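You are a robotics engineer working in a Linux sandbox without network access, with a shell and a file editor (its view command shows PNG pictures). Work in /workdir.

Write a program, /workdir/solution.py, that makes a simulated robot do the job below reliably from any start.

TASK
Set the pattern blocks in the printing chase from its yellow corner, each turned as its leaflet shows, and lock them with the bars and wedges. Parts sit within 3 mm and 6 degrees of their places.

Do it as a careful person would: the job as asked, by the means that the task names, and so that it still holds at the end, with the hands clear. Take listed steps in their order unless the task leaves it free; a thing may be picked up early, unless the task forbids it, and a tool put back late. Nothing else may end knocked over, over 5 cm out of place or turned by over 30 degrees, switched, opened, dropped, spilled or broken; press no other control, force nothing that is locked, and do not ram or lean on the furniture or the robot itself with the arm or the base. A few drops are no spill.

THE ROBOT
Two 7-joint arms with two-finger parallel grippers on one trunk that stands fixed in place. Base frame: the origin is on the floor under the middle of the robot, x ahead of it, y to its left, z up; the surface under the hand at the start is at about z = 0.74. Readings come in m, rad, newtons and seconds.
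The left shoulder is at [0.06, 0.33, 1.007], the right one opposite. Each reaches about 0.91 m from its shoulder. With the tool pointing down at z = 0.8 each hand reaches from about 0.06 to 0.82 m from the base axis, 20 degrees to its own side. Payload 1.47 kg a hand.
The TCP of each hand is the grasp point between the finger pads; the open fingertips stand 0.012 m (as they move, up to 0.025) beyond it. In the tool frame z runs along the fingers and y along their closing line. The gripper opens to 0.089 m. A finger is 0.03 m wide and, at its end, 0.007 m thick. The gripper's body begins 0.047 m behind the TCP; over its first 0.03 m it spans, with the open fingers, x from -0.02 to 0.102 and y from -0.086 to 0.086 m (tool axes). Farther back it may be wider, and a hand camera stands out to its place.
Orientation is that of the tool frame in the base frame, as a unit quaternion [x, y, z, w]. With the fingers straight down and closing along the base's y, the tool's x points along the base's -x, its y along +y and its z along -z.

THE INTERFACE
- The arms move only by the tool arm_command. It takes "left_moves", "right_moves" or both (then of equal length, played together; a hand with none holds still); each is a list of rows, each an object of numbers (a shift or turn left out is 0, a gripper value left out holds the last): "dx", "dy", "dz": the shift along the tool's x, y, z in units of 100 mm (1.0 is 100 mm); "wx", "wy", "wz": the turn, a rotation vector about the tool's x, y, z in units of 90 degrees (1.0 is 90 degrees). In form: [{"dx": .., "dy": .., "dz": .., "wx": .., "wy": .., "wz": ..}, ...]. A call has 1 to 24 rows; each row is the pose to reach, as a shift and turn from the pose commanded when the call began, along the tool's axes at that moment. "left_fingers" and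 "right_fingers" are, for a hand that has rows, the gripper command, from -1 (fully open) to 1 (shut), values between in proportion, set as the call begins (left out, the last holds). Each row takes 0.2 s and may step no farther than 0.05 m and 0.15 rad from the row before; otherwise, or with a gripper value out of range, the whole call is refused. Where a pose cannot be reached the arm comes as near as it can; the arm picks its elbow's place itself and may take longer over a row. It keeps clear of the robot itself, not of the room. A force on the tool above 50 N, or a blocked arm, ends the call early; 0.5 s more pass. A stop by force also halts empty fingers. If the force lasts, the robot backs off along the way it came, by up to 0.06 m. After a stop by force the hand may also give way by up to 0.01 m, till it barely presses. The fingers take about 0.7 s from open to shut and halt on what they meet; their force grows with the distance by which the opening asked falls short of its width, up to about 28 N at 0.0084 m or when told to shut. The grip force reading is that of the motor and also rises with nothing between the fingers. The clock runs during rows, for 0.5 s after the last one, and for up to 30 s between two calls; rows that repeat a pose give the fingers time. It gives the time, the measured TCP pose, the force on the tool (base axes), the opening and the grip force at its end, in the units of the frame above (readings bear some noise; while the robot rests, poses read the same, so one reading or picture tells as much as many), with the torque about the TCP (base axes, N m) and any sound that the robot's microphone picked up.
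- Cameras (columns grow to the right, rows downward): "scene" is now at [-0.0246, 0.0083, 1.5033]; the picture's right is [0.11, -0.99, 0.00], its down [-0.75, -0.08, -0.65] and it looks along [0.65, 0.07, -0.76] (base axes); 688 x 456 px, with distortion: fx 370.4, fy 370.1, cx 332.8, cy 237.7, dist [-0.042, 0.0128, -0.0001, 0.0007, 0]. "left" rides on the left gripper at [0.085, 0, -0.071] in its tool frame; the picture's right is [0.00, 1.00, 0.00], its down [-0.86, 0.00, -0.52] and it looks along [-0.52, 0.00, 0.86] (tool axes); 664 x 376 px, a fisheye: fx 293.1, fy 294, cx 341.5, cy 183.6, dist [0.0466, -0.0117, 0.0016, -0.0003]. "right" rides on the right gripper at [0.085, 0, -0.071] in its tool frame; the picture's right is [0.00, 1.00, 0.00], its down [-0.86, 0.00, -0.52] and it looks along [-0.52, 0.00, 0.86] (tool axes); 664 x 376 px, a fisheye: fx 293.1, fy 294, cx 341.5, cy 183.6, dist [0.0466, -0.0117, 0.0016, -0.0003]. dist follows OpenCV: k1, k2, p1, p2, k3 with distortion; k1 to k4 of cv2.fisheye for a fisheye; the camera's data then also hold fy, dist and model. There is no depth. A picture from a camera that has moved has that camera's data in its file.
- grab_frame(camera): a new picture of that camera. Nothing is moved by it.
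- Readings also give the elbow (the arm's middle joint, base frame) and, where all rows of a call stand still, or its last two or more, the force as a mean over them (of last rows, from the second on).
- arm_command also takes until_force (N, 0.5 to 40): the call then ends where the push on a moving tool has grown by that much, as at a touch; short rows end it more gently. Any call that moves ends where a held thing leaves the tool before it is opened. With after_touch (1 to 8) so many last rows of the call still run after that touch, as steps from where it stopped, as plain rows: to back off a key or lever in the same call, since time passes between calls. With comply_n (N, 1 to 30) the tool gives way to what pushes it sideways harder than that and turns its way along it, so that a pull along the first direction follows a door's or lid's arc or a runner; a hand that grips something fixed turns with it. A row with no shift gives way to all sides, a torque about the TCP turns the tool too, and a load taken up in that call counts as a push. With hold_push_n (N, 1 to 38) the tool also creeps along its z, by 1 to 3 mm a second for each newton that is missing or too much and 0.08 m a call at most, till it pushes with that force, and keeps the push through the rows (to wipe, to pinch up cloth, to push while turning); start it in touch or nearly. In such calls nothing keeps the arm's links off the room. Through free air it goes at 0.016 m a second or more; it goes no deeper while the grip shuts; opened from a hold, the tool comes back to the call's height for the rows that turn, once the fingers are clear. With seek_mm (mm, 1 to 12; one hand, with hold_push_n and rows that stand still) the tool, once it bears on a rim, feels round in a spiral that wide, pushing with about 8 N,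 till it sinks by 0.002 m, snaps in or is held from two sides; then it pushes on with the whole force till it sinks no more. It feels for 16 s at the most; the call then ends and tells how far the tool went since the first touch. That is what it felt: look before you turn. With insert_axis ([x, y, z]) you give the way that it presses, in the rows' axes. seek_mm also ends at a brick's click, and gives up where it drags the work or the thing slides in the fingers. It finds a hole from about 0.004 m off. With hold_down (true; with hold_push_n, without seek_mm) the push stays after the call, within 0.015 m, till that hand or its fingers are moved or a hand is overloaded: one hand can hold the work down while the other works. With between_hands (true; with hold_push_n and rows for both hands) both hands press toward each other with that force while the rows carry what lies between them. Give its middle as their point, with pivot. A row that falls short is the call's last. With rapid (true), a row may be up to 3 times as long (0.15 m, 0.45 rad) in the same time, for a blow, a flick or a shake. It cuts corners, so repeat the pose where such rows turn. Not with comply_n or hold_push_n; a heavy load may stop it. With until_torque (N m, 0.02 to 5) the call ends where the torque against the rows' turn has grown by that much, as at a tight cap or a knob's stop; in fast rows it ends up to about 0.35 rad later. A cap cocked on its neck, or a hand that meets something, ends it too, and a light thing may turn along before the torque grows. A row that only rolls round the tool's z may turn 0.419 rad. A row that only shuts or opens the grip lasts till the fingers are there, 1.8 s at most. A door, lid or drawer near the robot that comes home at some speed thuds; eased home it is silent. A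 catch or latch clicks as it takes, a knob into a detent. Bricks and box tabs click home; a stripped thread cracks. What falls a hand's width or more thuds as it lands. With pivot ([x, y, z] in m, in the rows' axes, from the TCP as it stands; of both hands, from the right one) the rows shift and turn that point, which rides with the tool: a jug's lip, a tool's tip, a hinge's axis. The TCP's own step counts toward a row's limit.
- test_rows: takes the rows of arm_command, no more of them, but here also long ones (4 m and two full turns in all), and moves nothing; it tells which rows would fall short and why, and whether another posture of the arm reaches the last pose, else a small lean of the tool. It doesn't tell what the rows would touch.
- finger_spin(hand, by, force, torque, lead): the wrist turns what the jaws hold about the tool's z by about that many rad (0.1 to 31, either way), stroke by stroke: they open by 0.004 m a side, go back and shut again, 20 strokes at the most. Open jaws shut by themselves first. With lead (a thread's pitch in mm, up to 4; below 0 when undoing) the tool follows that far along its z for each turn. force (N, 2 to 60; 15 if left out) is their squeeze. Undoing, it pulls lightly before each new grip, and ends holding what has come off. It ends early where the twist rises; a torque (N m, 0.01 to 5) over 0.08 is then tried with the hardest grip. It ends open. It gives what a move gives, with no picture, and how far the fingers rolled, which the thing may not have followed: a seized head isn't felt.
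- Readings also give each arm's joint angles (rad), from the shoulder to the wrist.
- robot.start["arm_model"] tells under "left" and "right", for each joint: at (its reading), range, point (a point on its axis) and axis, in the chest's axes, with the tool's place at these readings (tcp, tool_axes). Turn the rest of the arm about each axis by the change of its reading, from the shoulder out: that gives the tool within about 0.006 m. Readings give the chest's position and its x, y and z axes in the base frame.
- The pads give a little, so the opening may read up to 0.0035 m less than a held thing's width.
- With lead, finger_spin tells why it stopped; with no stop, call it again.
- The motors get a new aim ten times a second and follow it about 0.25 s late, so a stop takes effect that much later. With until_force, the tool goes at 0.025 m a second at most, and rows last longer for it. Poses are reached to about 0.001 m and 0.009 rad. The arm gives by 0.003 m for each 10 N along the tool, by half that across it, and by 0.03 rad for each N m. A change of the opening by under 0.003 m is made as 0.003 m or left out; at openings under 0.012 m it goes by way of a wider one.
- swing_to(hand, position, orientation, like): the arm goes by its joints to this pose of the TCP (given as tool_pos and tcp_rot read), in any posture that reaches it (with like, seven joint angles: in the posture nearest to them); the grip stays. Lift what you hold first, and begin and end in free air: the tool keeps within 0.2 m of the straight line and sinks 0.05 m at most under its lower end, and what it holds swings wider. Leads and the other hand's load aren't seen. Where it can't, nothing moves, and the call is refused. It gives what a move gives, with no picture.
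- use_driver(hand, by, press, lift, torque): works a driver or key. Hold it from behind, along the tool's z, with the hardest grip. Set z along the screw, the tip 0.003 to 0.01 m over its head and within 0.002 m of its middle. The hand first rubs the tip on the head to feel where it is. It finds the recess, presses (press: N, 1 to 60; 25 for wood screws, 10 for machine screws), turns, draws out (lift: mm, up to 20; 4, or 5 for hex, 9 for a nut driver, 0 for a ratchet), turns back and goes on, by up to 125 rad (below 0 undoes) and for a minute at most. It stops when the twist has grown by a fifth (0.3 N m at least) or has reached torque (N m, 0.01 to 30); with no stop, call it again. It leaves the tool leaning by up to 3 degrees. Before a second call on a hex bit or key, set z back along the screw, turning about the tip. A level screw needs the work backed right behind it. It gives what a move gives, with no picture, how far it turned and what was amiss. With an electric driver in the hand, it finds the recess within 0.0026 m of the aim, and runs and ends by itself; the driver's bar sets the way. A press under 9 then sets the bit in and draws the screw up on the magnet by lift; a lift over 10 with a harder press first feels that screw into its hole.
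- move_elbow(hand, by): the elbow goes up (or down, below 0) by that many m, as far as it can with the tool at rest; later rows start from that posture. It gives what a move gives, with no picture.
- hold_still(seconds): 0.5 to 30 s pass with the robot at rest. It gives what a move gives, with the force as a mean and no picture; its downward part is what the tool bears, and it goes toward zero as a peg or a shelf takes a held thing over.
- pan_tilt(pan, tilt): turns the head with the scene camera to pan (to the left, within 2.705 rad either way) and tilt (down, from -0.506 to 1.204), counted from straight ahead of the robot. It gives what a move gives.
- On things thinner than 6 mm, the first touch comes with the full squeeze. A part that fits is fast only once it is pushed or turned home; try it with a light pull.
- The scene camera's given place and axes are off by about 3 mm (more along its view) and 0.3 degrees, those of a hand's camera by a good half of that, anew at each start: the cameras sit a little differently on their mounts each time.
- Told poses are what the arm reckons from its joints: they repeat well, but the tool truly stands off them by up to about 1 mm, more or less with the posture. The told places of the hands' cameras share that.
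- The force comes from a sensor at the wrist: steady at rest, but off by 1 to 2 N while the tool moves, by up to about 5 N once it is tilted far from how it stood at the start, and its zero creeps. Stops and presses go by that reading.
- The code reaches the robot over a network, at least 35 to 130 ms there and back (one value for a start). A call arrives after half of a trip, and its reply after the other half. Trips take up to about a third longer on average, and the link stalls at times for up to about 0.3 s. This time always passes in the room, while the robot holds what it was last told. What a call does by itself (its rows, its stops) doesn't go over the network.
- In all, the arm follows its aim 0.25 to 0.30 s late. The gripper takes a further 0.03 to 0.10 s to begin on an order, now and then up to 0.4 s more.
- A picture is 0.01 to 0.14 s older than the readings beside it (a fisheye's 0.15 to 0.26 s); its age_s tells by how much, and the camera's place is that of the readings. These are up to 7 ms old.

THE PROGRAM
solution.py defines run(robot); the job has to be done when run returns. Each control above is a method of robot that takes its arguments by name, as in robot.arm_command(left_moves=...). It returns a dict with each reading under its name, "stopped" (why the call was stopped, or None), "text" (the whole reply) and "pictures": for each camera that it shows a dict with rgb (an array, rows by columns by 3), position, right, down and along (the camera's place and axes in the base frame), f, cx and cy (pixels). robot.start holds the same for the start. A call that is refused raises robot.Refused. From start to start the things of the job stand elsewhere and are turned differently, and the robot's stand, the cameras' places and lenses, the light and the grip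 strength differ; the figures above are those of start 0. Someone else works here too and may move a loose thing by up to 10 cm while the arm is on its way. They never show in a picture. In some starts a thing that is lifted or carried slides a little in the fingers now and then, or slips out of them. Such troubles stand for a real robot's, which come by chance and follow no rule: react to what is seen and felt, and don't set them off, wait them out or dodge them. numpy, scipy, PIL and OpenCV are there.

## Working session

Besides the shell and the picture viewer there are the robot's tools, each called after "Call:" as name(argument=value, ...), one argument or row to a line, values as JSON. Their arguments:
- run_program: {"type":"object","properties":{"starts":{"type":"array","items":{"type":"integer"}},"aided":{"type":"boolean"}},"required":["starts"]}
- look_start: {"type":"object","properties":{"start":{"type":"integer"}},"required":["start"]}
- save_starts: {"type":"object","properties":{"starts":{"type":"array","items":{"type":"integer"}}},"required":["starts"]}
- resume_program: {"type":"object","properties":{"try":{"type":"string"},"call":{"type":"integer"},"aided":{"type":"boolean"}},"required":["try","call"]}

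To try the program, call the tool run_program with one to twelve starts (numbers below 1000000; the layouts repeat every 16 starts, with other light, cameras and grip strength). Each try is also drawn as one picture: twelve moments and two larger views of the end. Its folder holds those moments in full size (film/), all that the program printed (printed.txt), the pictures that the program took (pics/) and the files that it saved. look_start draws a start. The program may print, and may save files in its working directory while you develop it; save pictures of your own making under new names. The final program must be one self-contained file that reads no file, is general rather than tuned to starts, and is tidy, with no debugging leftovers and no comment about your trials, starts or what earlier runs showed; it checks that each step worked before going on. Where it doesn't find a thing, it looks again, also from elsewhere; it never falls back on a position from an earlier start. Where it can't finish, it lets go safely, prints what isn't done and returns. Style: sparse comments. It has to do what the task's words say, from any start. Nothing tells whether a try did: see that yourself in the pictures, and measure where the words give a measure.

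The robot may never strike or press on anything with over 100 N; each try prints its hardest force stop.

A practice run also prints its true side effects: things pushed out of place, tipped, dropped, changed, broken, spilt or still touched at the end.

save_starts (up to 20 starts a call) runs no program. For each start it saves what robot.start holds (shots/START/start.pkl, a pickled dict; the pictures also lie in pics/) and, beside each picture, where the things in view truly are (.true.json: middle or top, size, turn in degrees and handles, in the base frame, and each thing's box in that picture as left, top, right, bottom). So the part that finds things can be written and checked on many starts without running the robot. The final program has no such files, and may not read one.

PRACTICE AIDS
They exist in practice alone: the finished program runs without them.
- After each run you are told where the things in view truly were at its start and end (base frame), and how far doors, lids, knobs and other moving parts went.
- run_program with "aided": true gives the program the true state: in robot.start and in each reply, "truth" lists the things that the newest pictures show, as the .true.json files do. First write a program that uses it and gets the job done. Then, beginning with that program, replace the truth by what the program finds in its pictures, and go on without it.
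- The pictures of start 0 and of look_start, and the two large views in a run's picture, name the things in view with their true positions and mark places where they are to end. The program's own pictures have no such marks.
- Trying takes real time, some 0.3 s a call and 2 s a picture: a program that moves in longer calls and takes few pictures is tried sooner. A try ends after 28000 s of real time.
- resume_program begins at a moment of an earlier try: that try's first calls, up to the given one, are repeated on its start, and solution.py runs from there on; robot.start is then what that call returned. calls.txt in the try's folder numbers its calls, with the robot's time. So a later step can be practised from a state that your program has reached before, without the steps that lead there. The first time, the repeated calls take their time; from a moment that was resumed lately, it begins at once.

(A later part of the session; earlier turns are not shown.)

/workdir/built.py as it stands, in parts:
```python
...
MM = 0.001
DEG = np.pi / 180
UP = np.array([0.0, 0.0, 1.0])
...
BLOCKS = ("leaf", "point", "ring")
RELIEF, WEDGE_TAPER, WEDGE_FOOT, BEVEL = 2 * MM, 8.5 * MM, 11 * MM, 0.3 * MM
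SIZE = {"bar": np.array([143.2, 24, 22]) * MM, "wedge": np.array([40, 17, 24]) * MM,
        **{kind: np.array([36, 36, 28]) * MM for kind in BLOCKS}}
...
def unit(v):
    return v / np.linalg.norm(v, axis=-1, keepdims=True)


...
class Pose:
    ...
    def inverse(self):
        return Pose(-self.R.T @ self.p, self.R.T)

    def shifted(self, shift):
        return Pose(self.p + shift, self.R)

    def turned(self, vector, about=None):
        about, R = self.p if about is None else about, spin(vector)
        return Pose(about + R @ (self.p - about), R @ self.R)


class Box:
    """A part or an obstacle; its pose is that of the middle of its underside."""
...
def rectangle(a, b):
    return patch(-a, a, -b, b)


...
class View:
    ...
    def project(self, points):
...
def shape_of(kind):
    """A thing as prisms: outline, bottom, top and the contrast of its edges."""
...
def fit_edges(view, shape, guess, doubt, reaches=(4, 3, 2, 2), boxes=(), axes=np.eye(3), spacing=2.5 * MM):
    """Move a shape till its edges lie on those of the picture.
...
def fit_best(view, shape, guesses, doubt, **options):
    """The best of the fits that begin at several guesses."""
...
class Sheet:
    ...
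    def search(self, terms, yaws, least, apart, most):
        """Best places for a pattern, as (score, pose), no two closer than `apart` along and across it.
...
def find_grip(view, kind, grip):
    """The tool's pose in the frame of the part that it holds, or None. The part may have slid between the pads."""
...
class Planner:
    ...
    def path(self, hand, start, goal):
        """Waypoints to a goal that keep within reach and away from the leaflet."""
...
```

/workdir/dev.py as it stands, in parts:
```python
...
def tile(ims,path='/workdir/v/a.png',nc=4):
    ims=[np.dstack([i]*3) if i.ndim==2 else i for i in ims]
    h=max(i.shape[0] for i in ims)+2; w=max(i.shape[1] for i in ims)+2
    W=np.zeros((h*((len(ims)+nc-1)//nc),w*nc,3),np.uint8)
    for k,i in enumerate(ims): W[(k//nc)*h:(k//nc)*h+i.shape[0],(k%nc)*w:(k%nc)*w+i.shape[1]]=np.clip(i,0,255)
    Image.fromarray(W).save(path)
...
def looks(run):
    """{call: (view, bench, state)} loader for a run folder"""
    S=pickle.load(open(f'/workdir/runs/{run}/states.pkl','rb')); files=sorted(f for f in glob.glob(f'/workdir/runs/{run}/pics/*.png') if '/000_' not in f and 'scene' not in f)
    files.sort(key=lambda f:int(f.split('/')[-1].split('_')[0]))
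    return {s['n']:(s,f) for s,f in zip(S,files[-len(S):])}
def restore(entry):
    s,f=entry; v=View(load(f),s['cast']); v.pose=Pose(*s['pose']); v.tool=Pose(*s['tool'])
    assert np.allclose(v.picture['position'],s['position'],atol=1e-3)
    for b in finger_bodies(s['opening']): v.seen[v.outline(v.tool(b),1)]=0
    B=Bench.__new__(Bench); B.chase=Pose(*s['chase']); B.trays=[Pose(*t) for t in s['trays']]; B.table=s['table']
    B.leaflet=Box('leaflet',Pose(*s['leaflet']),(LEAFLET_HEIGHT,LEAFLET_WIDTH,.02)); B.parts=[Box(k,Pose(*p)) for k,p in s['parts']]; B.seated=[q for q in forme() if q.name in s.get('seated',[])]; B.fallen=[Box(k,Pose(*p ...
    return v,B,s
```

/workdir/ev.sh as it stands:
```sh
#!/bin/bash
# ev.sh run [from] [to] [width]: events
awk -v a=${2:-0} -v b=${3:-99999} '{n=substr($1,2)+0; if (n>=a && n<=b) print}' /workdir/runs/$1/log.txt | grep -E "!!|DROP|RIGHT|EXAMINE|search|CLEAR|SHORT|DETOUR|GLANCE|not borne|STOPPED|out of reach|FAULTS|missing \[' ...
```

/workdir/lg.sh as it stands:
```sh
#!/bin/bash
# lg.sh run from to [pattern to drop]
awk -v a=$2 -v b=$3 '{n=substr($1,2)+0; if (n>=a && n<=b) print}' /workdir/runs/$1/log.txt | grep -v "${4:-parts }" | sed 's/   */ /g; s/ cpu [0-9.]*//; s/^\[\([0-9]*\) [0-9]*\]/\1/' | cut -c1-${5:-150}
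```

```bash
cd /workdir && cat dev.py | head -70; ./lg.sh 011_start12 640 730 "parts \|chase" 130 | head -70
```

```text
import glob, json, sys, time
import numpy as np
from PIL import Image
np.set_printoptions(precision=2,suppress=True,linewidth=200)
_src=''.join(open(f).read() for f in sorted(glob.glob('/workdir/src/[a-z]_*.py')))
open('/workdir/built.py','w').write(_src)
sys.path.insert(0,'/workdir')
from built import *
from cam import load
def truth(i):
    seen={}
    for c in ['scene','left','right']:
        for t in json.load(open(f'/workdir/shots/{i%16}/pics/000_{c}.true.json'))['things']:
            seen[(t['name'],tuple(t['centre']))]=t
    return list(seen.values())
def tile(ims,path='/workdir/v/a.png',nc=4):
    ims=[np.dstack([i]*3) if i.ndim==2 else i for i in ims]
    h=max(i.shape[0] for i in ims)+2; w=max(i.shape[1] for i in ims)+2
    W=np.zeros((h*((len(ims)+nc-1)//nc),w*nc,3),np.uint8)
    for k,i in enumerate(ims): W[(k//nc)*h:(k//nc)*h+i.shape[0],(k%nc)*w:(k%nc)*w+i.shape[1]]=np.clip(i,0,255)
    Image.fromarray(W).save(path)
def ortho(v,img,z,xr,yr,res):
    X,Y=np.meshgrid(np.arange(xr[1],xr[0],-res),np.arange(yr[1],yr[0],-res),indexing='ij')
    return v.read(img,np.stack([X,Y,X*0+z],-1))
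import pickle
def looks(run):
    """{call: (view, bench, state)} loader for a run folder"""
    S=pickle.load(open(f'/workdir/runs/{run}/states.pkl','rb')); files=sorted(f for f in glob.glob(f'/workdir/runs/{run}/pics/*.png') if '/000_' not in f and 'scene' not in f)
    files.sort(key=lambda f:int(f.split('/')[-1].split('_')[0]))
    return {s['n']:(s,f) for s,f in zip(S,files[-len(S):])}
def restore(entry):
    s,f=entry; v=View(load(f),s['cast']); v.pose=Pose(*s['pose']); v.tool=Pose(*s['tool'])
    assert np.allclose(v.picture['position'],s['position'],atol=1e-3)
    for b in finger_bodies(s['opening']): v.seen[v.outline(v.tool(b),1)]=0
    B=Bench.__new__(Bench); B.chase=Pose(*s['chase']); B.trays=[Pose(*t) for t in s['trays']]; B.table=s['table']
    B.leaflet=Box('leaflet',Pose(*s['leaflet']),(LEAFLET_HEIGHT,LEAFLET_WIDTH,.02)); B.parts=[Box(k,Pose(*p)) for k,p in s['parts']]; B.seated=[q for q in forme() if q.name in s.get('seated',[])]; B.fallen=[Box(k,Pose(*p)) for k,p in s.get('fallen',[])]; B.carry=CARRY
    return v,B,s
641 feel l g4 short 0.0 err (-1.0,0.0,-0.6) F (-1.0,-0.2,-1.0) op 17.3 
642 feel l g2.5 short 0.0 err (-0.9,-0.1,-0.3) F (-0.8,-0.3,-0.8) op 17.3 
643 feel l g5 short 0.0 err (-0.3,0.1,-0.4) F (0.0,-0.1,-0.3) op 17.3 
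644 feel l g2.5 short 0.0 err (-0.2,0.1,-0.3) F (0.3,0.2,-0.1) op 17.3 
645 feel l g7 short 0.0 err (1.4,0.4,1.4) F (3.0,0.2,0.7) op 17.3 
646 fingers 22 -> 22.4 F (-0.6,0.0,0.1)
649 forme -0.6,0.3,1? 0.0,-0.1,-0? -0.6,-0.3,-0? -0.1,0.0,-0 -0.1,0.3,0 -0.9,0.4,0? 0.1,0.3,-1? 0.5,0.2,0 0.3,0.8,-0 -0.7,-0.1,-0 
651 feel l g4 short 12.6 err (0.3,0.0,12.6) F (-0.4,0.1,1.0) op 0.0 STOP
652 feel l g30 short 25.6 err (4.5,0.6,25.2) F (0.2,-0.1,0.9) op 0.0 STOP
654 press height 9.0
656 feel l g4 short 10.9 err (-0.3,0.2,10.9) F (-0.6,-0.1,0.8) op 0.0 STOP
657 press height 6.9
659 feel l g4 short 14.9 err (0.2,0.0,14.9) F (-0.7,0.2,1.0) op 0.0 STOP
660 press height 10.9
660 push 4.0 (-0.0,1.0,0.0)
662 feel l g4 short 11.7 err (-0.2,0.4,11.7) F (-0.7,-0.7,1.3) op 0.0 STOP
662 !! Trouble in push the fingers met something behind a wedge
662 RECOVER at (724.6,121.3,798.4) None
663 EXAMINE (734.6,121.7,781.1)
672 examined: missing [] fallen []
674 forme -0.6,0.3,1? 0.0,-0.1,-0? -0.2,0.3,-0? 0.1,0.2,-0 -0.0,0.7,-0? -0.4,0.7,-0? -0.1,0.5,-0? 0.7,0.1,-1? 0.4,1.1,-0? -0.5,0.3
676 feel l g4 short 11.1 err (0.2,0.4,11.1) F (-0.9,-0.1,1.1) op 0.0 STOP
677 feel l g30 short 25.9 err (4.4,0.0,25.5) F (-1.2,0.9,1.5) op 0.0 STOP
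679 press height 7.6
681 feel l g4 short 9.4 err (0.4,0.5,9.4) F (-0.6,-0.1,0.0) op 0.0 STOP
682 press height 5.4
684 feel l g4 short 13.5 err (-0.5,0.2,13.5) F (-0.9,0.1,1.1) op 0.0 STOP
685 press height 9.5
685 push 4.0 (-0.0,1.0,0.0)
687 feel l g4 short 0.0 err (0.3,-0.1,0.1) F (-0.1,-0.6,0.3) op 0.0 
688 feel l g3 short 8.5 err (-0.2,-8.4,1.1) F (0.0,-0.9,0.0) op 0.0 STOP
692 feel l g4 short 11.0 err (0.7,0.1,11.0) F (-0.7,-0.2,0.8) op 0.0 STOP
693 feel l g30 short 25.4 err (1.0,0.0,25.4) F (-1.1,0.1,1.4) op 0.0 STOP
695 press height 7.0
695 !! Trouble in fill the first wedge does not go down
695 RECOVER at (726.6,143.0,824.5) None
696 EXAMINE (726.7,139.5,804.8)
705 search 1.80 wedge (727.2,153.6,772.7) up (-0.09,-0.27,-0.96)
705 examined: missing [] fallen ['wedge (727.2,153.6,772.7) up (-0.09,-0.27,-0.96)']
705 RIGHT wedge left -3.2 w40 m0.8 up -0.96->-1.00 h1 t-0 r16 -> h-45 t6 r-0 (450.0,0.0,764.0)
709 feel l g4 short 0.0 err (0.2,-0.6,0.6) F (-0.5,0.0,0.1) op 53.6 
710 fingers 0 -> 40.1 F (-0.3,-0.1,-0.2)
714 feel l g3 short 16.5 err (0.1,-0.5,16.5) F (-0.1,-0.6,0.2) op 40.1 STOP
715 fingers 48 -> 48.5 F (-0.5,-0.4,0.0)
717 posture left (-1.13,-0.69,0.76,2.53,0.77,0.94,-0.83)
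718 unfold left (-0.71,-0.52,0.41,2.56,0.44,0.77,-0.58)
718 RECOVER at (450.0,420.0,980.0) None
719 EXAMINE (450.0,0.0,752.0)
727 search 1.84 wedge (452.1,-2.3,752.0) up (0.00,0.00,1.00)
727 examined: missing [] fallen []
727 PLAN first wedge left direct score 3.41 of 2 (451.5,-2.4,740.0)y45.1 head 45 tilt 0
730 same (0.2,1.2,0.0) -0.1
```

```bash
cd /workdir && ./lg.sh 011_start12 590 641 "chase\|forme" 150 | head -50; ls runs/011_start12; python3 - <<'E'
import sys; sys.path.insert(0,'/workdir')
from dev import *
L=looks('011_start12'); print([k for k in L if 590<k<740])
E
```

```text
591 posture left (-2.42,0.76,2.27,2.52,-0.70,0.89,0.28)
592 unfold left (-0.70,-0.52,0.41,2.56,0.45,0.77,-0.58)
592 RECOVER at (450.0,420.0,980.0) None
593 EXAMINE (430.0,0.0,751.0)
601 parts 48422 sure 1
601 parts 48422 sure 1
601 parts 48422 sure 4
601 parts 48422 sure 1
601 search 2.08 bar (431.7,0.7,751.0) up (0.00,0.00,1.00)
601 examined: missing [] fallen []
601 PLAN second bar left direct score 3.72 of 1 (432.5,-0.4,740.0)y135.0 head -45 tilt 10
604 parts 48422 sure 2
604 same (-1.1,-0.0,0.0) -0.0
606 feel l g4 short 0.0 err (0.2,-0.0,0.7) F (-0.6,-0.2,0.7) op 32.5 
607 fingers 0 -> 23.9 F (-0.8,-0.3,0.4)
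610 grip bar shift (0.0,0.2,0.9) turn (-0.0,1.1,-0.0) fit (0.91,0.74)
612 feel l g4 short 0.0 err (0.5,0.5,-0.3) F (-0.4,-0.1,0.0) op 23.9 
613 feel l g2.5 short 2.7 err (0.8,-2.6,-0.2) F (-0.5,-1.0,0.1) op 23.9 STOP
614 feel l g5 short 0.0 err (-0.8,0.4,-0.2) F (-0.7,-0.4,0.4) op 23.9 
615 feel l g2.5 short 2.2 err (-2.2,0.2,0.3) F (-1.0,-0.5,-0.4) op 23.9 STOP
616 feel l g7 short 0.0 err (0.1,0.1,-0.6) F (-1.5,-0.7,-0.5) op 23.9 
617 fingers 29 -> 28.9 F (-0.5,-0.2,0.5)
620 parts 48422 sure 15
622 feel l g4 short 3.4 err (0.4,-0.3,3.3) F (-0.6,-0.1,1.2) op 0.0 STOP
623 press height -0.7
623 push 1.0 (-0.1,1.0,0.0)
625 feel l g4 short 0.0 err (0.6,-0.4,0.2) F (-0.5,-0.2,0.4) op 0.0 
626 feel l g3 short 0.0 err (-0.1,-1.7,0.0) F (-0.3,-2.7,0.3) op 0.0 
630 parts 48422 sure 13
630 PLAN first wedge left direct score 3.12 of 2 (790.3,437.8,746.0)y-3.8 head -4 tilt 20
633 parts 48422 sure 1
633 same (0.6,2.0,0.0) 0.7
635 feel l g4 short 0.0 err (-0.2,0.7,1.1) F (0.3,-0.1,0.3) op 25.6 
636 fingers 0 -> 17.3 F (-0.5,-0.2,0.5)
639 grip wedge shift (-6.5,-0.1,8.9) turn (0.0,-8.9,-0.0) fit (0.79,0.57)
641 feel l g4 short 0.0 err (-1.0,0.0,-0.6) F (-1.0,-0.2,-1.0) op 17.3 
calls.txt
film
film.png
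log.txt
pics
printed.txt
solution.py
states.pkl
[595, 597, 599, 601, 604, 610, 620, 630, 633, 639, 649, 666, 668, 670, 672, 674, 699, 701, 703, 705, 721, 723, 725, 727, 730, 736]
```

```bash
cd /workdir && python3 - <<'E'
import sys; sys.path.insert(0,'/workdir')
from dev import *
L=looks('011_start12')
ims=[]
for n in (633,639,649,666):
    v,B,s=restore(L[n]); ims.append(v.raw)
tile(ims,nc=2)
E
./ev.sh 011_start12 | head -40
```

```text
31 DROP leaf (592.9,324.9,798.6)
33 !! put a leaf slipped out of the fingers
34 EXAMINE (593.7,325.8,822.1)
43 search 1.26 leaf (587.9,324.5,771.7) up (-0.70,-0.01,0.71) true-est (0.1,0.5,1.3)
43 RIGHT leaf left 8.6 w36 m0.8 up 0.71->1.00 h-41 t-0 r-33 -> h-45 t-32 r0 (450.0,0.0,740.0)
57 EXAMINE (450.0,0.0,754.0)
65 search 1.46 leaf (449.2,2.2,754.0) up (0.00,0.00,1.00) true-est (-0.2,-2.2,0.0)
182 DROP ring (607.2,339.5,797.6)
184 !! put a ring slipped out of the fingers
185 EXAMINE (610.2,337.6,821.0)
194 search 0.94 ring (607.6,339.4,760.0) up (0.00,0.00,1.00) true-est (1.4,-0.4,0.0)
216 SHORT left (656.6,153.5,840.2) head 93 lean 20 t: row 7, 8 (row 7: joint 7 at its end (1 is at the shoulder); short by 0.013 m and 0.96 
226 DROP ring (706.7,-173.6,797.7)
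228 !! put a ring slipped out of the fingers
229 EXAMINE (710.0,-174.2,821.1)
238 search 1.40 point (694.6,-152.7,760.0) up (0.00,0.00,1.00) true-est (0.4,-0.3,0.0)
238 search 1.46 ring (710.5,-233.7,759.1) up (0.03,-0.02,-1.00) true-est (-0.5,-0.3,0.9)
238 RIGHT ring right 4.3 w36 m1.6 up -1.00->0.00 h102 t-30 r1 -> h45 t61 r-0 (440.1,-9.9,758.0)
254 EXAMINE (450.0,0.0,758.0)
262 search 1.43 ring (449.5,2.4,758.0) up (0.69,0.73,0.00) true-est (0.5,-2.4,0.0)
262 RIGHT ring right 9.8 w36 m1.5 up 0.00->1.00 h47 t-30 r0 -> h45 t60 r0 (450.0,0.0,740.0)
277 EXAMINE (450.0,0.0,754.0)
285 search 1.22 ring (450.9,1.9,754.0) up (0.00,0.00,1.00) true-est (-0.9,-1.9,0.0)
335 DROP point (598.2,-2.8,797.6)
337 !! put a point slipped out of the fingers
338 EXAMINE (597.2,-4.0,821.0)
349 search 1.58 point (596.9,-15.2,754.0) up (0.00,0.00,1.00) true-est (0.1,-0.8,0.0)
566 DROP bar (628.0,29.2,802.6)
568 !! put a bar slipped out of the fingers
569 EXAMINE (629.5,29.3,826.2)
579 search 1.94 bar (626.0,30.8,767.8) up (0.02,-0.01,1.00)
579 RIGHT bar left 10.7 w24 m2.0 up 1.00->1.00 h2 t15 r-1 -> h-45 t16 r-0 (430.0,0.0,740.0)
593 EXAMINE (430.0,0.0,751.0)
601 search 2.08 bar (431.7,0.7,751.0) up (0.00,0.00,1.00)
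662 !! push the fingers met something behind a wedge
663 EXAMINE (734.6,121.7,781.1)
695 !! fill the first wedge does not go down
696 EXAMINE (726.7,139.5,804.8)
705 search 1.80 wedge (727.2,153.6,772.7) up (-0.09,-0.27,-0.96)
705 RIGHT wedge left -3.2 w40 m0.8 up -0.96->-1.00 h1 t-0 r16 -> h-45 t6 r-0 (450.0,0.0,764.0)
```

View /workdir/v/a.png

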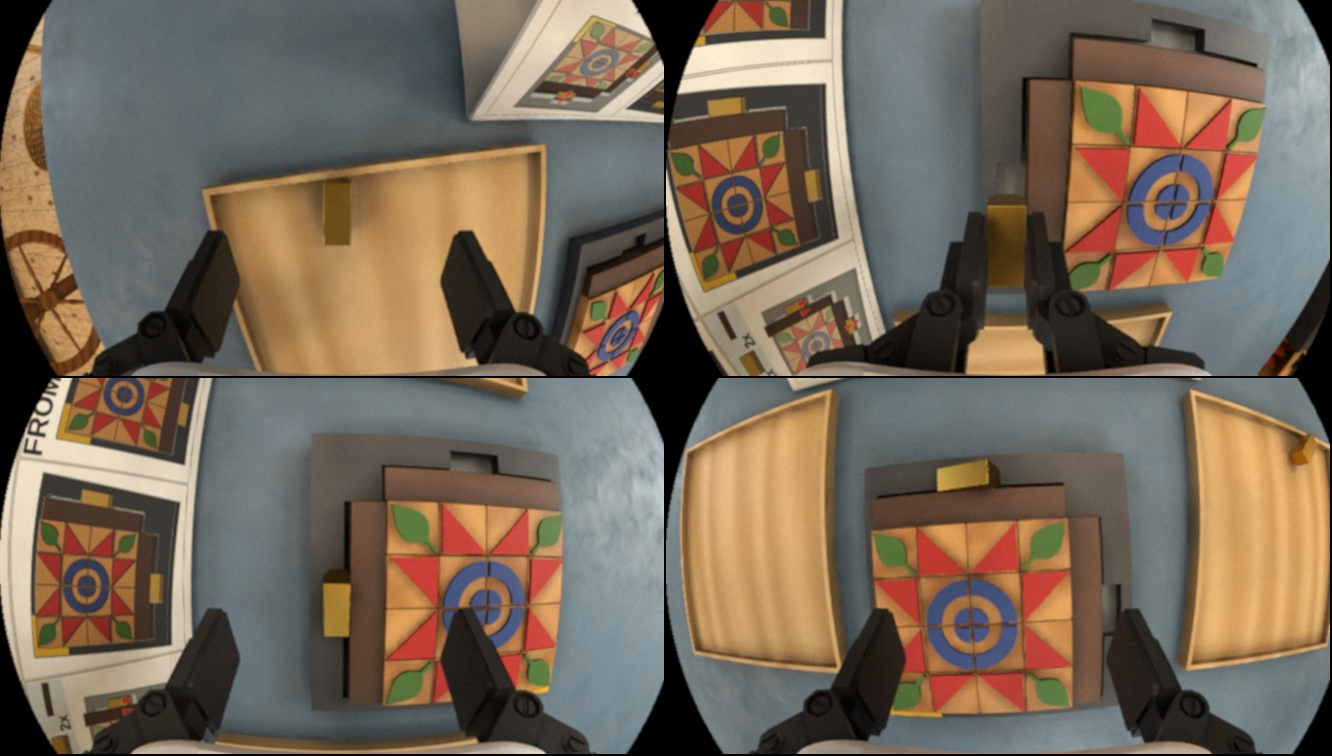

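```bash
cd /workdir && cat > t27.py <<'E'
from dev import *
def draw(v,pose,kind,im,k,x0,y0,col):
    top=pose(np.c_[rectangle(*(SIZE[kind][:2]/2)),np.full(4,SIZE[kind][2])])
    pts=np.vstack([np.linspace(a,b,8) for a,b in zip(top,np.roll(top,-1,0))])
    px=((v.project(pts)-[x0,y0]+.5)*k-.5)
    cv2.polylines(im,[np.round(px*16).astype(np.int32)],True,col,1,cv2.LINE_AA,4)
ims=[]
for a in sys.argv[1:]:
    run,n=a.split(':'); v,B,s=restore(looks(run)[int(n)])
    g=Pose(*s['grip']); kind=s['held']; x0,y0,k=280,160,4
    im=cv2.resize(v.raw[y0:y0+150,x0:x0+120],None,fx=k,fy=k,interpolation=cv2.INTER_CUBIC).clip(0,255).astype(np.uint8); ims.append(im.copy())
    draw(v,v.tool*g.inverse(),kind,im,k,x0,y0,(0,255,0))
    r=find_grip(v,kind,g)
    if r: draw(v,v.tool*r.inverse(),kind,im,k,x0,y0,(255,0,0))
    ims.append(im)
tile(ims,nc=4)
E
python3 t27.py 011_start12:639 011_start12:736; grep -h "grip wedge" runs/0{06,07,08,09,10,11}*/log.txt | sed 's/cpu.*//; s/.*shift//' | head -70
```

```text
 (-0.3,0.0,1.8) turn (-0.0,2.2,0.0) fit (1.00,0.30) 
 (-0.4,-0.0,-0.2) turn (0.0,0.4,0.0) fit (1.00,0.30) 
 (-2.9,-0.1,4.9) turn (0.0,-2.9,-0.0) fit (0.96,0.31) 
 (0.6,0.0,1.3) turn (-0.0,0.5,0.0) fit (0.92,0.32) 
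 (-0.0,0.0,-0.2) turn (-0.0,-0.2,-0.0) fit (1.00,0.30) 
 (-0.1,-0.0,0.3) turn (-0.0,0.4,-0.0) fit (0.91,0.30) 
 (-0.1,-0.0,-0.1) turn (0.0,-0.0,0.0) fit (1.00,0.30) 
 (-0.6,0.0,0.5) turn (0.0,1.2,0.0) fit (0.95,0.30) 
 (0.2,0.0,-0.8) turn (0.0,-1.1,-0.0) fit (0.91,0.30) 
 (0.5,-0.0,0.6) turn (-0.0,-0.1,0.0) fit (1.00,0.30) 
 (-0.3,-0.0,-0.0) turn (0.0,0.3,-0.0) fit (0.91,0.30) 
 (0.4,-0.0,0.5) turn (-0.0,-0.0,0.0) fit (0.86,0.30) 
 (-0.4,-0.0,0.2) turn (0.0,0.7,-0.0) fit (1.00,0.30) 
 (0.9,-0.1,0.2) turn (-0.0,-0.9,-0.0) fit (1.00,0.32) 
 (-0.0,0.0,0.5) turn (-0.0,0.4,0.0) fit (1.00,0.30) 
 (-0.5,0.0,0.3) turn (-0.0,0.7,0.0) fit (1.00,0.30) 
 (-0.2,-0.0,-0.2) turn (-0.0,-0.0,0.0) fit (0.95,0.30) 
 (0.1,-0.0,-0.2) turn (0.0,-0.2,0.0) fit (0.86,0.30) 
 (-0.0,-0.0,0.6) turn (0.0,0.6,-0.0) fit (0.95,0.30) 
 (0.2,-0.0,-0.5) turn (0.0,-0.7,0.0) fit (1.00,0.30) 
 (-0.2,-0.0,-0.1) turn (0.0,0.2,-0.0) fit (1.00,0.30) 
 (-0.1,-0.0,-0.2) turn (-0.0,0.0,-0.0) fit (0.91,0.30) 
 (-0.2,-0.0,-0.2) turn (-0.0,0.0,-0.0) fit (1.00,0.30) 
 (0.0,0.0,-0.2) turn (0.0,-0.1,-0.0) fit (1.00,0.30) 
 (0.1,-0.0,0.4) turn (0.0,0.2,-0.0) fit (1.00,0.30) 
 (0.0,-0.0,-0.3) turn (0.0,-0.3,0.0) fit (1.00,0.30) 
 (-0.6,0.0,0.0) turn (-0.0,0.7,0.0) fit (0.95,0.30) 
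 (-0.4,0.0,-0.3) turn (-0.0,0.3,0.0) fit (1.00,0.30) 
 (-0.4,0.0,0.2) turn (0.0,0.7,0.0) fit (1.00,0.30) 
 (0.3,-0.0,-0.6) turn (0.0,-0.8,0.0) fit (0.77,0.30) 
 (-0.7,-0.0,0.2) turn (0.0,1.1,-0.0) fit (1.00,0.30) 
 (0.6,-0.0,0.2) turn (-0.0,-0.5,0.0) fit (1.00,0.30) 
 (-0.9,0.0,0.2) turn (-0.0,1.4,0.0) fit (1.00,0.30) 
 (-0.0,0.0,0.2) turn (0.0,0.2,0.0) fit (1.00,0.30) 
 (-0.8,-0.0,0.3) turn (0.0,1.3,-0.0) fit (1.00,0.30) 
 (-0.5,-0.0,-0.2) turn (0.0,0.4,-0.0) fit (0.77,0.30) 
 (0.0,-0.0,0.0) turn (0.0,0.0,0.0) fit (1.00,0.30) 
 (-0.7,-0.0,0.5) turn (-0.0,1.4,-0.0) fit (0.91,0.30) 
 (0.2,0.0,-0.0) turn (0.0,-0.4,-0.0) fit (1.00,0.30) 
 (0.8,-0.0,-0.2) turn (0.0,-1.2,0.0) fit (1.00,0.30) 
 (-0.7,-0.0,0.3) turn (0.0,1.3,-0.0) fit (1.00,0.30) 
 (-0.1,-0.0,-0.5) turn (-0.0,-0.3,0.0) fit (1.00,0.30) 
 (0.9,0.0,0.1) turn (-0.0,-1.1,-0.0) fit (1.00,0.32) 
 (-0.5,-0.0,0.1) turn (0.0,0.7,-0.0) fit (1.00,0.30) 
 (0.3,-0.0,-0.1) turn (-0.0,-0.5,0.0) fit (1.00,0.30) 
 (-0.1,-0.0,0.1) turn (0.0,0.2,-0.0) fit (1.00,0.30) 
 (-0.0,-0.0,-0.6) turn (0.0,-0.5,0.0) fit (0.95,0.30) 
 (-0.1,0.0,0.1) turn (0.0,0.2,0.0) fit (1.00,0.30) 
 (0.7,-0.0,-0.1) turn (0.0,-1.0,0.0) fit (1.00,0.30) 
 (-0.1,0.0,-0.1) turn (0.0,0.0,-0.0) fit (0.91,0.30) 
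 (-0.0,0.0,-0.5) turn (0.0,-0.4,-0.0) fit (1.00,0.30) 
 (-0.1,0.0,-0.0) turn (-0.0,0.0,-0.0) fit (0.86,0.30) 
 (0.6,0.0,0.2) turn (0.0,-0.6,-0.0) fit (1.00,0.30) 
 (-0.0,0.0,-0.0) turn (-0.0,-0.0,0.0) fit (1.00,0.30) 
 (0.5,-0.0,0.6) turn (-0.0,-0.1,0.0) fit (1.00,0.30) 
 (0.8,0.0,0.3) turn (-0.0,-0.7,-0.0) fit (1.00,0.32) 
 (0.0,0.0,0.0) turn (-0.0,0.1,0.0) fit (1.00,0.30) 
 (-1.5,-0.0,-0.3) turn (-0.0,0.2,-0.0) fit (1.00,0.30) 
 (-6.5,-0.1,8.9) turn (0.0,-8.9,-0.0) fit (0.79,0.57) 
 (1.4,-0.0,0.3) turn (0.0,1.2,-0.0) fit (0.82,0.30) 
 (0.5,-0.0,0.1) turn (0.0,0.1,-0.0) fit (1.00,0.30) 
 (-0.1,0.0,0.0) turn (-0.0,0.1,-0.0) fit (0.86,0.30) 
 (-0.2,-0.0,-0.2) turn (0.0,-0.7,0.0) fit (1.00,0.30) grep: runs/006*/log.txt: No such file or directory
grep: runs/007*/log.txt: No such file or directory
```

View /workdir/v/a.png

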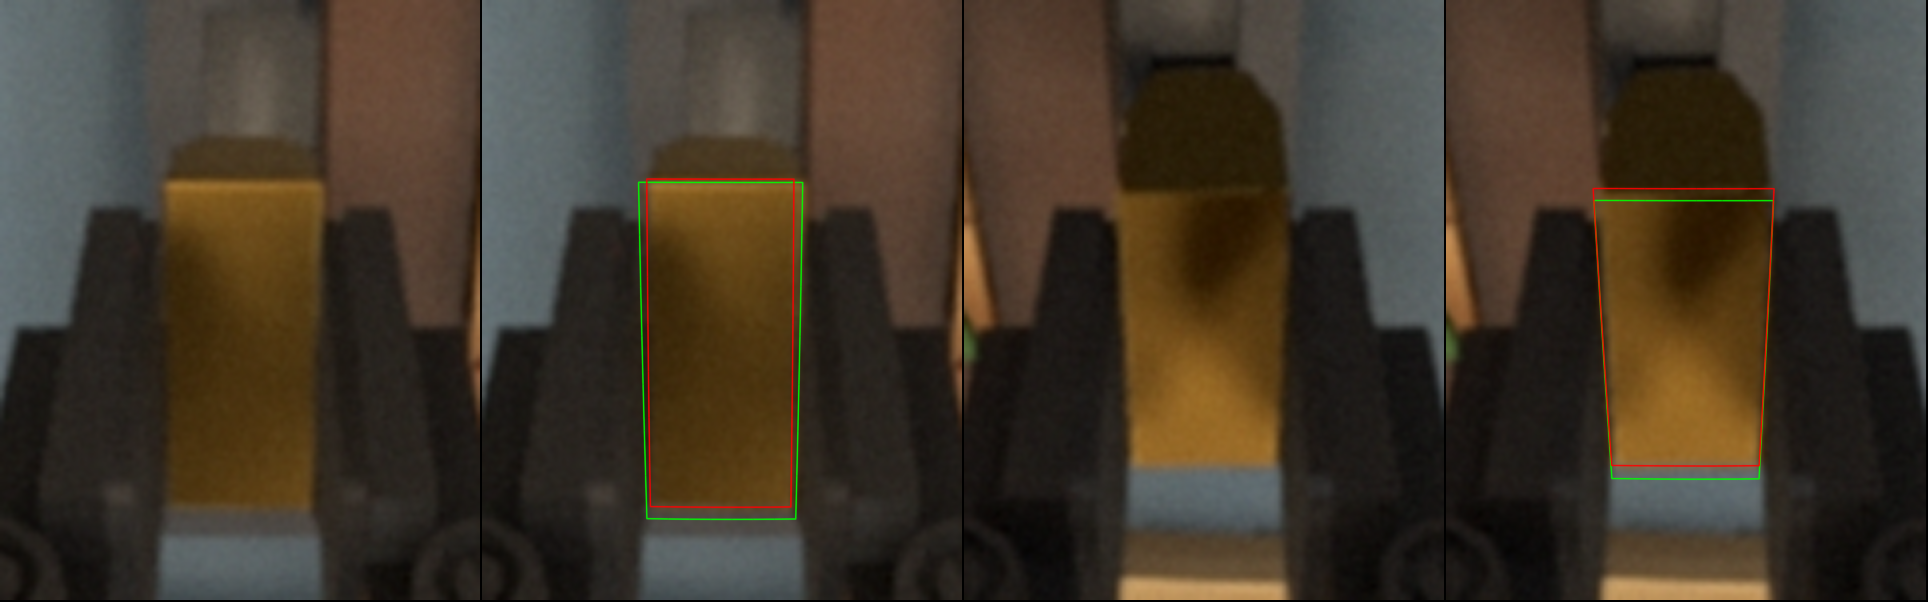

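```bash
cd /workdir && ls runs | tr '\n' ' '; echo; python3 - <<'E'
import glob,re,numpy as np
for f in sorted(glob.glob('/workdir/runs/*/log.txt')):
    for l in open(f):
        m=re.search(r'\[(\d+) \d+\]\s+grip (\w+) shift \((.*?)\) turn \((.*?)\) fit \((.*?)\)',l)
        if m:
            s=np.array(eval(m[3])); t=np.array(eval(m[4]))
            if np.linalg.norm(s)>2.2 or np.linalg.norm(t)>3 or eval(m[5])[0]<0.75: print(f.split('/')[-2],m[1],m[2],s,t,m[5])
        elif 'grip None' in l: print(f.split('/')[-2],l.strip()[:80])
E
```

```text
002_start3 003_start0 004_start0 005_start0 006_start1 006_start2 006_start3 006_start4 006_start5 006_start6 006_start7 006_start8 007_start0 007_start1 007_start2 008_start0 008_start1 008_start2 008_start3 008_start4 008_start5 009_start6 009_start7 009_start9 010_start1 010_start3 011_start10 011_start12 011_start13 011_start3 
008_start0 141 ring [-0.9  0.3  2.2] [0.  0.1 0. ] 1.00,0.89
008_start0 279 point [1.4 0.1 1.8] [ 0.  -0.7  0. ] 1.00,0.71
008_start0 368 bar [-0.9  0.   0.1] [ 0.   1.4 -0. ] 0.72,0.74
008_start0 426 wedge [-2.9 -0.1  4.9] [ 0.  -2.9 -0. ] 0.96,0.31
008_start1 41 point [ 3.2 -0.6 -2.2] [ 0.   1.6 -0. ] 0.95,0.71
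008_start1 142 ring [-1.   0.2  2.2] [0.  1.3 0. ] 0.99,0.84
008_start2 24 leaf [-2.8  0.3  7.9] [  0.  -10.4  -0. ] 0.93,1.00
008_start2 264 leaf [-2.2 -0.2  0.1] [0.  1.6 0. ] 0.87,1.00
008_start2 375 bar [-0.6  0.3  0.1] [ 0.   0.8 -0. ] 0.74,0.74
008_start3 374 bar [-0.   0.2  2.9] [-0.  -2.6 -0. ] 0.70,0.67
008_start3 402 bar [ 0.9 -0.3 -4.2] [-0.   3.4 -0. ] 0.70,0.73
008_start3 405 bar [-0.2  0.5  3.1] [ 0.  -2.5  0. ] 0.77,0.75
008_start5 194 ring [-1.3  0.5  5.4] [ 0.  -4.6  0. ] 0.95,0.93
010_start1 47 point [ 0.4 -0.3  1. ] [ 0.  -5.7 -0. ] 0.68,0.72
010_start3 404 ring [ 0.4 -0.6  0.2] [ 0.  -0.6 -0. ] 0.68,0.83
010_start3 415 ring [-0.7  0.4 -0.3] [-0.   0.7  0. ] 0.63,0.79
011_start12 136 leaf [0.7 0.1 0.3] [-0.  -0.1 -0. ] 0.67,1.00
011_start12 294 ring [-2.8 -0.3  3.8] [ 0.  -2.9 -0. ] 0.87,0.95
011_start12 639 wedge [-6.5 -0.1  8.9] [ 0.  -8.9 -0. ] 0.79,0.57
011_start3 541 bar [ 0.1 -0.   0. ] [ 0.   0.3 -0. ] 0.71,0.66
011_start3 592 bar [-0.3  0.2 -0.2] [0.  0.9 0. ] 0.68,0.75
```

```bash
cd /workdir && cat > t28.py <<'E'
from dev import *
from multiprocessing import Pool
import copy, os
def cases(kinds):
    out=[]
    for f in sorted(glob.glob('/workdir/runs/*/states.pkl')):
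        run=f.split('/')[-2]
        try: L=looks(run)
        except Exception as e: continue
        for n,e in L.items():
            if e[0]['held'] in kinds: out.append((run,n))
    return out
SLID={('008_start0',426),('011_start12',639),('008_start2',24),('008_start5',194),('011_start12',294),('008_start3',405),('008_start1',41)}
def one(c):
    run,n=c; v,B,s=restore(looks(run)[n]); g=Pose(*s['grip']); kind=s['held']
    rng=np.random.default_rng(n); true=v.tool*g.inverse(); res=[]
    for slid in (0,1,1):
        exp=true.turned(v.tool.R[:,1]*rng.uniform(-8,8)*DEG*slid, v.tool([0,0,.018])).shifted(UP*rng.uniform(1,6)*MM*slid)
        r=find_grip(v,kind,exp.inverse()*v.tool)
        if r is None: res.append([np.nan]*3); continue
        d=true.inverse()*v.tool*r.inverse(); fw=true.R.T@unit(np.cross(UP,v.tool.R[:,1])); sd=true.R.T@v.tool.R[:,1]
        res.append([d.p@fw/MM,d.p[2]/MM,Rotation.from_matrix(d.R).as_rotvec()@sd/DEG])
    return res
if __name__=='__main__':
    kinds=sys.argv[1].split(','); C=cases(kinds)[::int(sys.argv[2]) if len(sys.argv)>2 else 1]
    with Pool(2) as P: R=np.array(P.map(one,C))
    ok=np.array([c not in SLID for c in C])
    for c,r in zip(C,R):
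        if c in SLID: print('slid',c,r[0])
    for name,A in (('still',R[ok,0]),('slid',R[ok,1:].reshape(-1,3))):
        print(name,len(A),'nan',np.isnan(A[:,0]).sum(),'mean',np.nanmean(A,0),'sd',np.nanstd(A,0),'p95',np.nanpercentile(abs(A),95,axis=0),'max',np.nanmax(abs(A),0))
E
export OMP_NUM_THREADS=1; time python3 t28.py wedge; python3 t28.py bar;  python3 t28.py leaf,point,ring 6
```

```text
slid ('008_start0', 426) [ 1.7  -0.25  0.18]
slid ('011_start12', 639) [ -8.47 -10.3   -8.88]
still 61 nan 0 mean [ 0.02 -0.07  0.01] sd [0.76 0.43 0.92] p95 [1.55 0.25 1.33] max [3.83 3.26 5.  ]
slid 122 nan 1 mean [-0.95 -0.05 -4.  ] sd [4.83 5.02 9.35] p95 [ 9.79  8.64 26.21] max [12.07 10.8  29.56]
slid ('008_start3', 405) [ 0.14 -0.19 -0.19]
still 19 nan 0 mean [0.06 0.12 0.48] sd [0.79 0.54 0.42] p95 [1.43 0.95 1.09] max [1.67 1.04 1.36]
slid 38 nan 0 mean [-0.12  1.73  0.15] sd [1.15 1.37 2.34] p95 [2.08 4.27 3.96] max [3.64 5.32 7.69]
still 30 nan 0 mean [-0.11  0.01 -0.11] sd [0.46 0.14 0.34] p95 [0.9  0.34 0.66] max [1.35 0.37 0.68]
slid 60 nan 0 mean [ 0.15  0.85 -0.35] sd [1.99 2.45 2.82] p95 [4.11 5.1  6.04] max [5.33 5.77 7.06]
real	0m10.923s
user	0m18.424s
sys	0m0.426s
```

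```bash
cd /workdir && cat > t29.py <<'E'
from t28 import *
C=cases(BLOCKS); rows=[]
cache={}
for run,n in C:
    if run not in cache: cache={run:looks(run)}
    s=cache[run][n][0]; tool=Pose(*s['tool']); exp=Box(s['held'],tool*Pose(*s['grip']).inverse())
    tr=s['truth']; 
    if not tr: continue
    tr=tr.get('things',[]) if isinstance(tr,dict) else tr
    c=[t for t in tr if 'centre' in t and t['name'].startswith(s['held'])]
    if not c: continue
    t=min(c,key=lambda t:np.linalg.norm(np.array(t['centre'])-exp.centre)); d=np.array(t['centre'])-exp.centre
    if np.linalg.norm(d)>.02: continue
    fw=unit(np.cross(UP,tool.R[:,1])); fw*=np.sign(fw@tool.R[:,0])
    rows.append((d@fw/MM,d@tool.R[:,1]/MM,d[2]/MM))
    if np.linalg.norm(d)>2.2*MM: print(run,n,s['held'],np.array(rows[-1]),'tilt',round(180-tool.lean/DEG),{k:v for k,v in t.items() if k not in('name','centre','box')})
rows=np.array(rows); print(len(rows),np.median(rows,0),rows.std(0))
E
python3 t29.py
```

```text
008_start0 279 point [-0.07 -0.22 -5.15] tilt 20 {'size': [0.036, 0.036, 0.028], 'yaw': 91.0, 'tilt': 2, 'foot_top_z': [0.794, 0.823]}
008_start0 319 leaf [ 0.91 -0.37 -2.25] tilt 20 {'size': [0.036, 0.036, 0.028], 'yaw': 91.0, 'tilt': 3, 'foot_top_z': [0.794, 0.824]}
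008_start1 47 point [-2.25  0.49 -3.51] tilt 18 {'size': [0.036, 0.036, 0.028], 'yaw': -180.0, 'tilt': 2, 'foot_top_z': [0.794, 0.823]}
008_start1 96 leaf [-1.05 -0.03 -2.1 ] tilt 20 {'size': [0.036, 0.036, 0.028], 'yaw': 166.0, 'tilt': 4, 'foot_top_z': [0.794, 0.825]}
008_start2 284 point [-2.06 -1.01  0.44] tilt 20 {'size': [0.036, 0.036, 0.028], 'yaw': 92.0, 'tilt': 0, 'foot_top_z': [0.798, 0.827]}
008_start5 194 ring [ 0.08  0.78 -3.9 ] tilt 20 {'size': [0.036, 0.036, 0.028], 'yaw': 91.0, 'tilt': 3, 'foot_top_z': [0.794, 0.824]}
010_start1 100 leaf [-2.97 -0.14  0.53] tilt 38 {'size': [0.036, 0.036, 0.028], 'yaw': 166.0, 'tilt': 0, 'foot_top_z': [0.797, 0.826]}
010_start1 121 point [-2.48 -0.12 -0.15] tilt 20 {'size': [0.036, 0.036, 0.028], 'yaw': -14.0, 'tilt': 0, 'foot_top_z': [0.798, 0.827]}
010_start1 379 point [-1.91  1.81 -0.01] tilt 20 {'size': [0.036, 0.036, 0.028], 'yaw': 0.0, 'tilt': 0, 'foot_top_z': [0.798, 0.826]}
010_start3 404 ring [3.82 1.35 5.11] tilt 20 {'size': [0.036, 0.036, 0.028], 'yaw': -95.0, 'tilt': 11, 'foot_top_z': [0.797, 0.835]}
010_start3 409 ring [3.25 1.45 5.05] tilt 20 {'size': [0.036, 0.036, 0.028], 'yaw': -94.0, 'tilt': 12, 'foot_top_z': [0.829, 0.866]}
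010_start3 415 ring [ 3.63 -0.3   6.22] tilt 20 {'size': [0.036, 0.036, 0.028], 'yaw': -135.0, 'tilt': 11, 'foot_top_z': [0.834, 0.869]}
011_start12 136 leaf [-3.12  0.47 -0.64] tilt 20 {'size': [0.036, 0.036, 0.028], 'yaw': 3.0, 'tilt': 1, 'foot_top_z': [0.796, 0.825]}
011_start12 203 ring [ 2.7  -1.14  0.44] tilt 20 {'size': [0.036, 0.036, 0.028], 'yaw': 94.0, 'tilt': 1, 'foot_top_z': [0.798, 0.826]}
011_start12 294 ring [ 0.52  2.09 -0.65] tilt 20 {'size': [0.036, 0.036, 0.028], 'yaw': 2.0, 'tilt': 0, 'foot_top_z': [0.797, 0.825]}
167 [-0.02 -0.03 -0.09] [1.   0.62 1.11]
```

```bash
cd /workdir && cat > t30.py <<'E'
import t28
from t28 import *
VAR=os.environ.get('V','a')
def unmask(view):
    view=copy.copy(view); rows,columns=np.indices(view.seen.shape); p=view.picture
    view.seen=((np.hypot(columns-p['cx'],rows-p['cy'])<305)&(rows<354)&(rows>3)).astype(np.float32); return view
def find_grip(view, kind, grip):
    view=unmask(view)
    expected, shape, pads = view.tool * grip.inverse(), shape_of(kind), view.tool([0, 0, 0.018])
    if kind=='wedge' and 'e' in VAR:
        s=np.sign(grip.R[0,0]); L=SIZE[kind][0]/2-BEVEL
        shape=shape+[(np.array([(L,-WEDGE_FOOT/2),(L,WEDGE_FOOT/2)])*s,0,0,'wedge')]
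    side = view.tool.R[:, 1]
    axes = np.stack([unit(np.cross(UP, side)), side, unit(np.cross(np.cross(UP, side), side))], 1)
    doubt = np.array([1.5 * MM, 0.3 * MM, 0.6 * MM, 0, 1.5 * DEG, 0])
    if 'g' in VAR:
        doubt=np.array([float(os.environ.get('A',1))*MM,.3*MM,float(os.environ.get('Z',1))*MM,0,float(os.environ.get('P',1.5))*DEG,0])
        guesses = [expected.turned(side * pitch, pads).shifted(- UP * down) for down in (0, 3 * MM, 6 * MM) for pitch in np.array([0,-6,6]) * DEG]
        fits=[fit_edges(view,shape,g,doubt,axes=axes,spacing=1.5*MM) for g in guesses]
        best=max(range(len(fits)),key=lambda i:fits[i][1]+0.1*(i==0)); pose,support,_=fits[best]
        return pose.inverse() * view.tool if support > 0.5 else None
    pose, support, _ = fit_edges(view, shape, expected, doubt, axes=axes, spacing=1.5 * MM)
    if support < 0.8:
        guesses = [expected.turned(side * pitch, pads).shifted(axes[:, 0] * ahead - UP * down)
                   for ahead in np.arange(-6, 7, 3) * MM for down in (0, 4 * MM, 8 * MM) for pitch in np.arange(-20, 21, 10) * DEG]
        slid = fit_best(view, shape, guesses, doubt * [2, 1, 4, 0, 3, 0], axes=axes, spacing=1.5 * MM)
        if slid[1] > support + 0.15:
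            pose, support, _ = slid
    return pose.inverse() * view.tool if support > 0.5 else None
t28.find_grip=find_grip
if __name__=='__main__':
    kinds=sys.argv[1].split(','); C=cases(kinds)[::int(sys.argv[2]) if len(sys.argv)>2 else 1]
    with Pool(2) as P: R=np.array(P.map(one,C))
    ok=np.array([c not in SLID for c in C])
    for c,r in zip(C,R):
        if c in SLID: print('slid',c,r[0])
    for name,A in (('still',R[ok,0]),('slid',R[ok,1:].reshape(-1,3))):
        print(name,len(A),'nan',np.isnan(A[:,0]).sum(),'mean',np.nanmean(A,0),'sd',np.nanstd(A,0),'p95',np.nanpercentile(abs(A),95,axis=0),'max',np.nanmax(abs(A),0))
E
export OMP_NUM_THREADS=1; for V in a e g eg; do echo V=$V; V=$V python3 t30.py wedge; done
```

```text
V=a
slid ('008_start0', 426) [ 1.64 -0.35  0.21]
slid ('011_start12', 639) [ 0.59 -0.18  0.58]
still 61 nan 0 mean [0.12 0.01 0.13] sd [0.57 0.17 0.67] p95 [1.36 0.33 1.34] max [1.87 0.37 1.43]
slid 122 nan 0 mean [1.21 1.16 1.02] sd [1.82 1.65 2.14] p95 [4.01 3.59 4.75] max [5.36 5.91 7.49]
V=e
slid ('008_start0', 426) [ 1.64 -0.35  0.21]
slid ('011_start12', 639) [-0.   -2.54  1.48]
still 61 nan 0 mean [-0.02 -0.07 -0.01] sd [0.63 0.18 0.7 ] p95 [1.37 0.36 1.2 ] max [1.82 0.45 1.75]
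slid 122 nan 0 mean [0.87 0.92 0.75] sd [1.72 1.72 1.92] p95 [3.86 3.94 4.38] max [5.36 5.92 6.19]
V=g
slid ('008_start0', 426) [ 1.13 -1.15  0.43]
slid ('011_start12', 639) [ 0.44 -1.2   1.13]
still 61 nan 0 mean [ 0.07 -0.01  0.08] sd [0.34 0.41 0.61] p95 [0.75 0.79 1.15] max [0.92 1.24 1.38]
slid 122 nan 0 mean [1.03 0.99 0.92] sd [1.49 1.38 1.78] p95 [3.27 3.03 4.09] max [4.85 4.31 7.46]
V=eg
slid ('008_start0', 426) [ 1.13 -1.15  0.43]
slid ('011_start12', 639) [ 0.44 -1.2   1.13]
still 61 nan 0 mean [-0.07 -0.11 -0.06] sd [0.42 0.41 0.65] p95 [0.78 0.78 1.18] max [1.16 1.24 1.62]
slid 122 nan 0 mean [0.49 0.44 0.43] sd [1.41 1.33 1.54] p95 [3.03 2.73 3.12] max [4.85 4.31 5.59]
```

```bash
cd /workdir && export OMP_NUM_THREADS=1 V=eg; for p in "0.5 1.5 2" "0.3 1 1.5" "0.5 2.5 3" "0.25 2 2"; do set -- $p; echo "A Z P = $p"; for k in wedge bar "leaf,point,ring 5"; do A=$1 Z=$2 P=$3 python3 t30.py $k | grep -v "^slid (" | cut -c1-150; done; done
```

```text
A Z P = 0.5 1.5 2
still 61 nan 0 mean [-0.04 -0.09  0.01] sd [0.14 0.59 0.73] p95 [0.27 1.26 1.36] max [0.32 2.12 1.78]
slid 122 nan 0 mean [0.46 0.46 0.42] sd [1.35 1.25 1.62] p95 [3.07 2.86 3.64] max [3.95 4.35 5.15]
still 19 nan 0 mean [ 0.02 -0.33  0.46] sd [0.69 1.18 0.91] p95 [1.19 2.75 2.08] max [1.27 3.08 2.78]
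slid 38 nan 0 mean [0.05 0.62 0.03] sd [1.29 1.04 2.27] p95 [3.01 2.03 6.1 ] max [3.28 2.91 7.81]
still 35 nan 0 mean [ 0.05 -0.21 -0.43] sd [0.11 0.64 0.79] p95 [0.22 1.3  1.81] max [0.31 1.88 2.42]
slid 70 nan 0 mean [ 0.12  0.31 -0.67] sd [1.33 1.42 2.57] p95 [2.66 2.68 5.21] max [3.47 3.36 6.57]
A Z P = 0.3 1 1.5
still 61 nan 0 mean [-0.01 -0.05  0.05] sd [0.06 0.54 0.68] p95 [0.1  1.22 1.29] max [0.13 1.73 1.45]
slid 122 nan 0 mean [0.5  0.56 0.41] sd [1.21 1.21 1.65] p95 [2.75 2.74 3.52] max [3.87 4.38 6.11]
still 19 nan 0 mean [ 0.06 -0.1   0.33] sd [0.46 0.88 0.66] p95 [0.78 1.33 1.52] max [0.78 2.24 1.86]
slid 38 nan 0 mean [0.2  0.42 0.02] sd [1.36 1.33 2.19] p95 [3.03 2.77 5.43] max [3.33 3.21 7.74]
still 35 nan 0 mean [ 0.04 -0.22 -0.44] sd [0.07 0.49 0.79] p95 [0.15 1.06 1.65] max [0.21 1.45 2.51]
slid 70 nan 0 mean [ 0.24  0.17 -0.39] sd [1.3  1.55 2.32] p95 [2.8  2.78 4.92] max [3.4  3.18 5.63]
A Z P = 0.5 2.5 3
still 61 nan 0 mean [-0.05 -0.1   0.01] sd [0.14 0.64 0.77] p95 [0.27 1.35 1.45] max [0.33 2.31 1.93]
slid 122 nan 0 mean [0.33 0.27 0.36] sd [1.4  1.36 1.6 ] p95 [3.04 2.98 3.47] max [3.86 4.13 4.96]
still 19 nan 0 mean [ 0.02 -0.12  0.45] sd [0.65 1.1  0.76] p95 [1.03 1.76 2.01] max [1.27 3.09 2.28]
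slid 38 nan 0 mean [0.09 0.14 0.25] sd [1.15 1.26 1.73] p95 [2.06 1.94 3.18] max [3.25 3.72 7.24]
still 35 nan 0 mean [ 0.02 -0.22 -0.5 ] sd [0.08 0.79 0.93] p95 [0.15 1.53 2.35] max [0.16 2.24 2.81]
slid 70 nan 0 mean [ 0.01  0.2  -0.86] sd [1.55 1.34 2.83] p95 [3.   2.47 5.32] max [3.47 3.53 6.61]
A Z P = 0.25 2 2
still 61 nan 0 mean [-0.01 -0.06  0.06] sd [0.03 0.65 0.75] p95 [0.06 1.35 1.46] max [0.08 2.33 1.76]
slid 122 nan 0 mean [0.41 0.4  0.42] sd [1.43 1.33 1.89] p95 [3.13 3.   4.21] max [3.9  4.27 6.19]
still 19 nan 0 mean [ 0.1  -0.05  0.39] sd [0.37 1.17 0.79] p95 [0.73 2.48 1.87] max [0.73 3.04 2.54]
slid 38 nan 0 mean [ 0.03  0.6  -0.24] sd [1.66 1.44 2.13] p95 [3.21 3.03 3.69] max [3.37 3.61 7.98]
still 35 nan 0 mean [ 0.01 -0.25 -0.48] sd [0.03 0.73 0.88] p95 [0.07 1.45 2.02] max [0.09 2.19 2.83]
slid 70 nan 0 mean [ 0.02  0.17 -0.77] sd [1.45 1.28 2.82] p95 [2.71 2.25 5.5 ] max [3.32 3.32 6.91]
```

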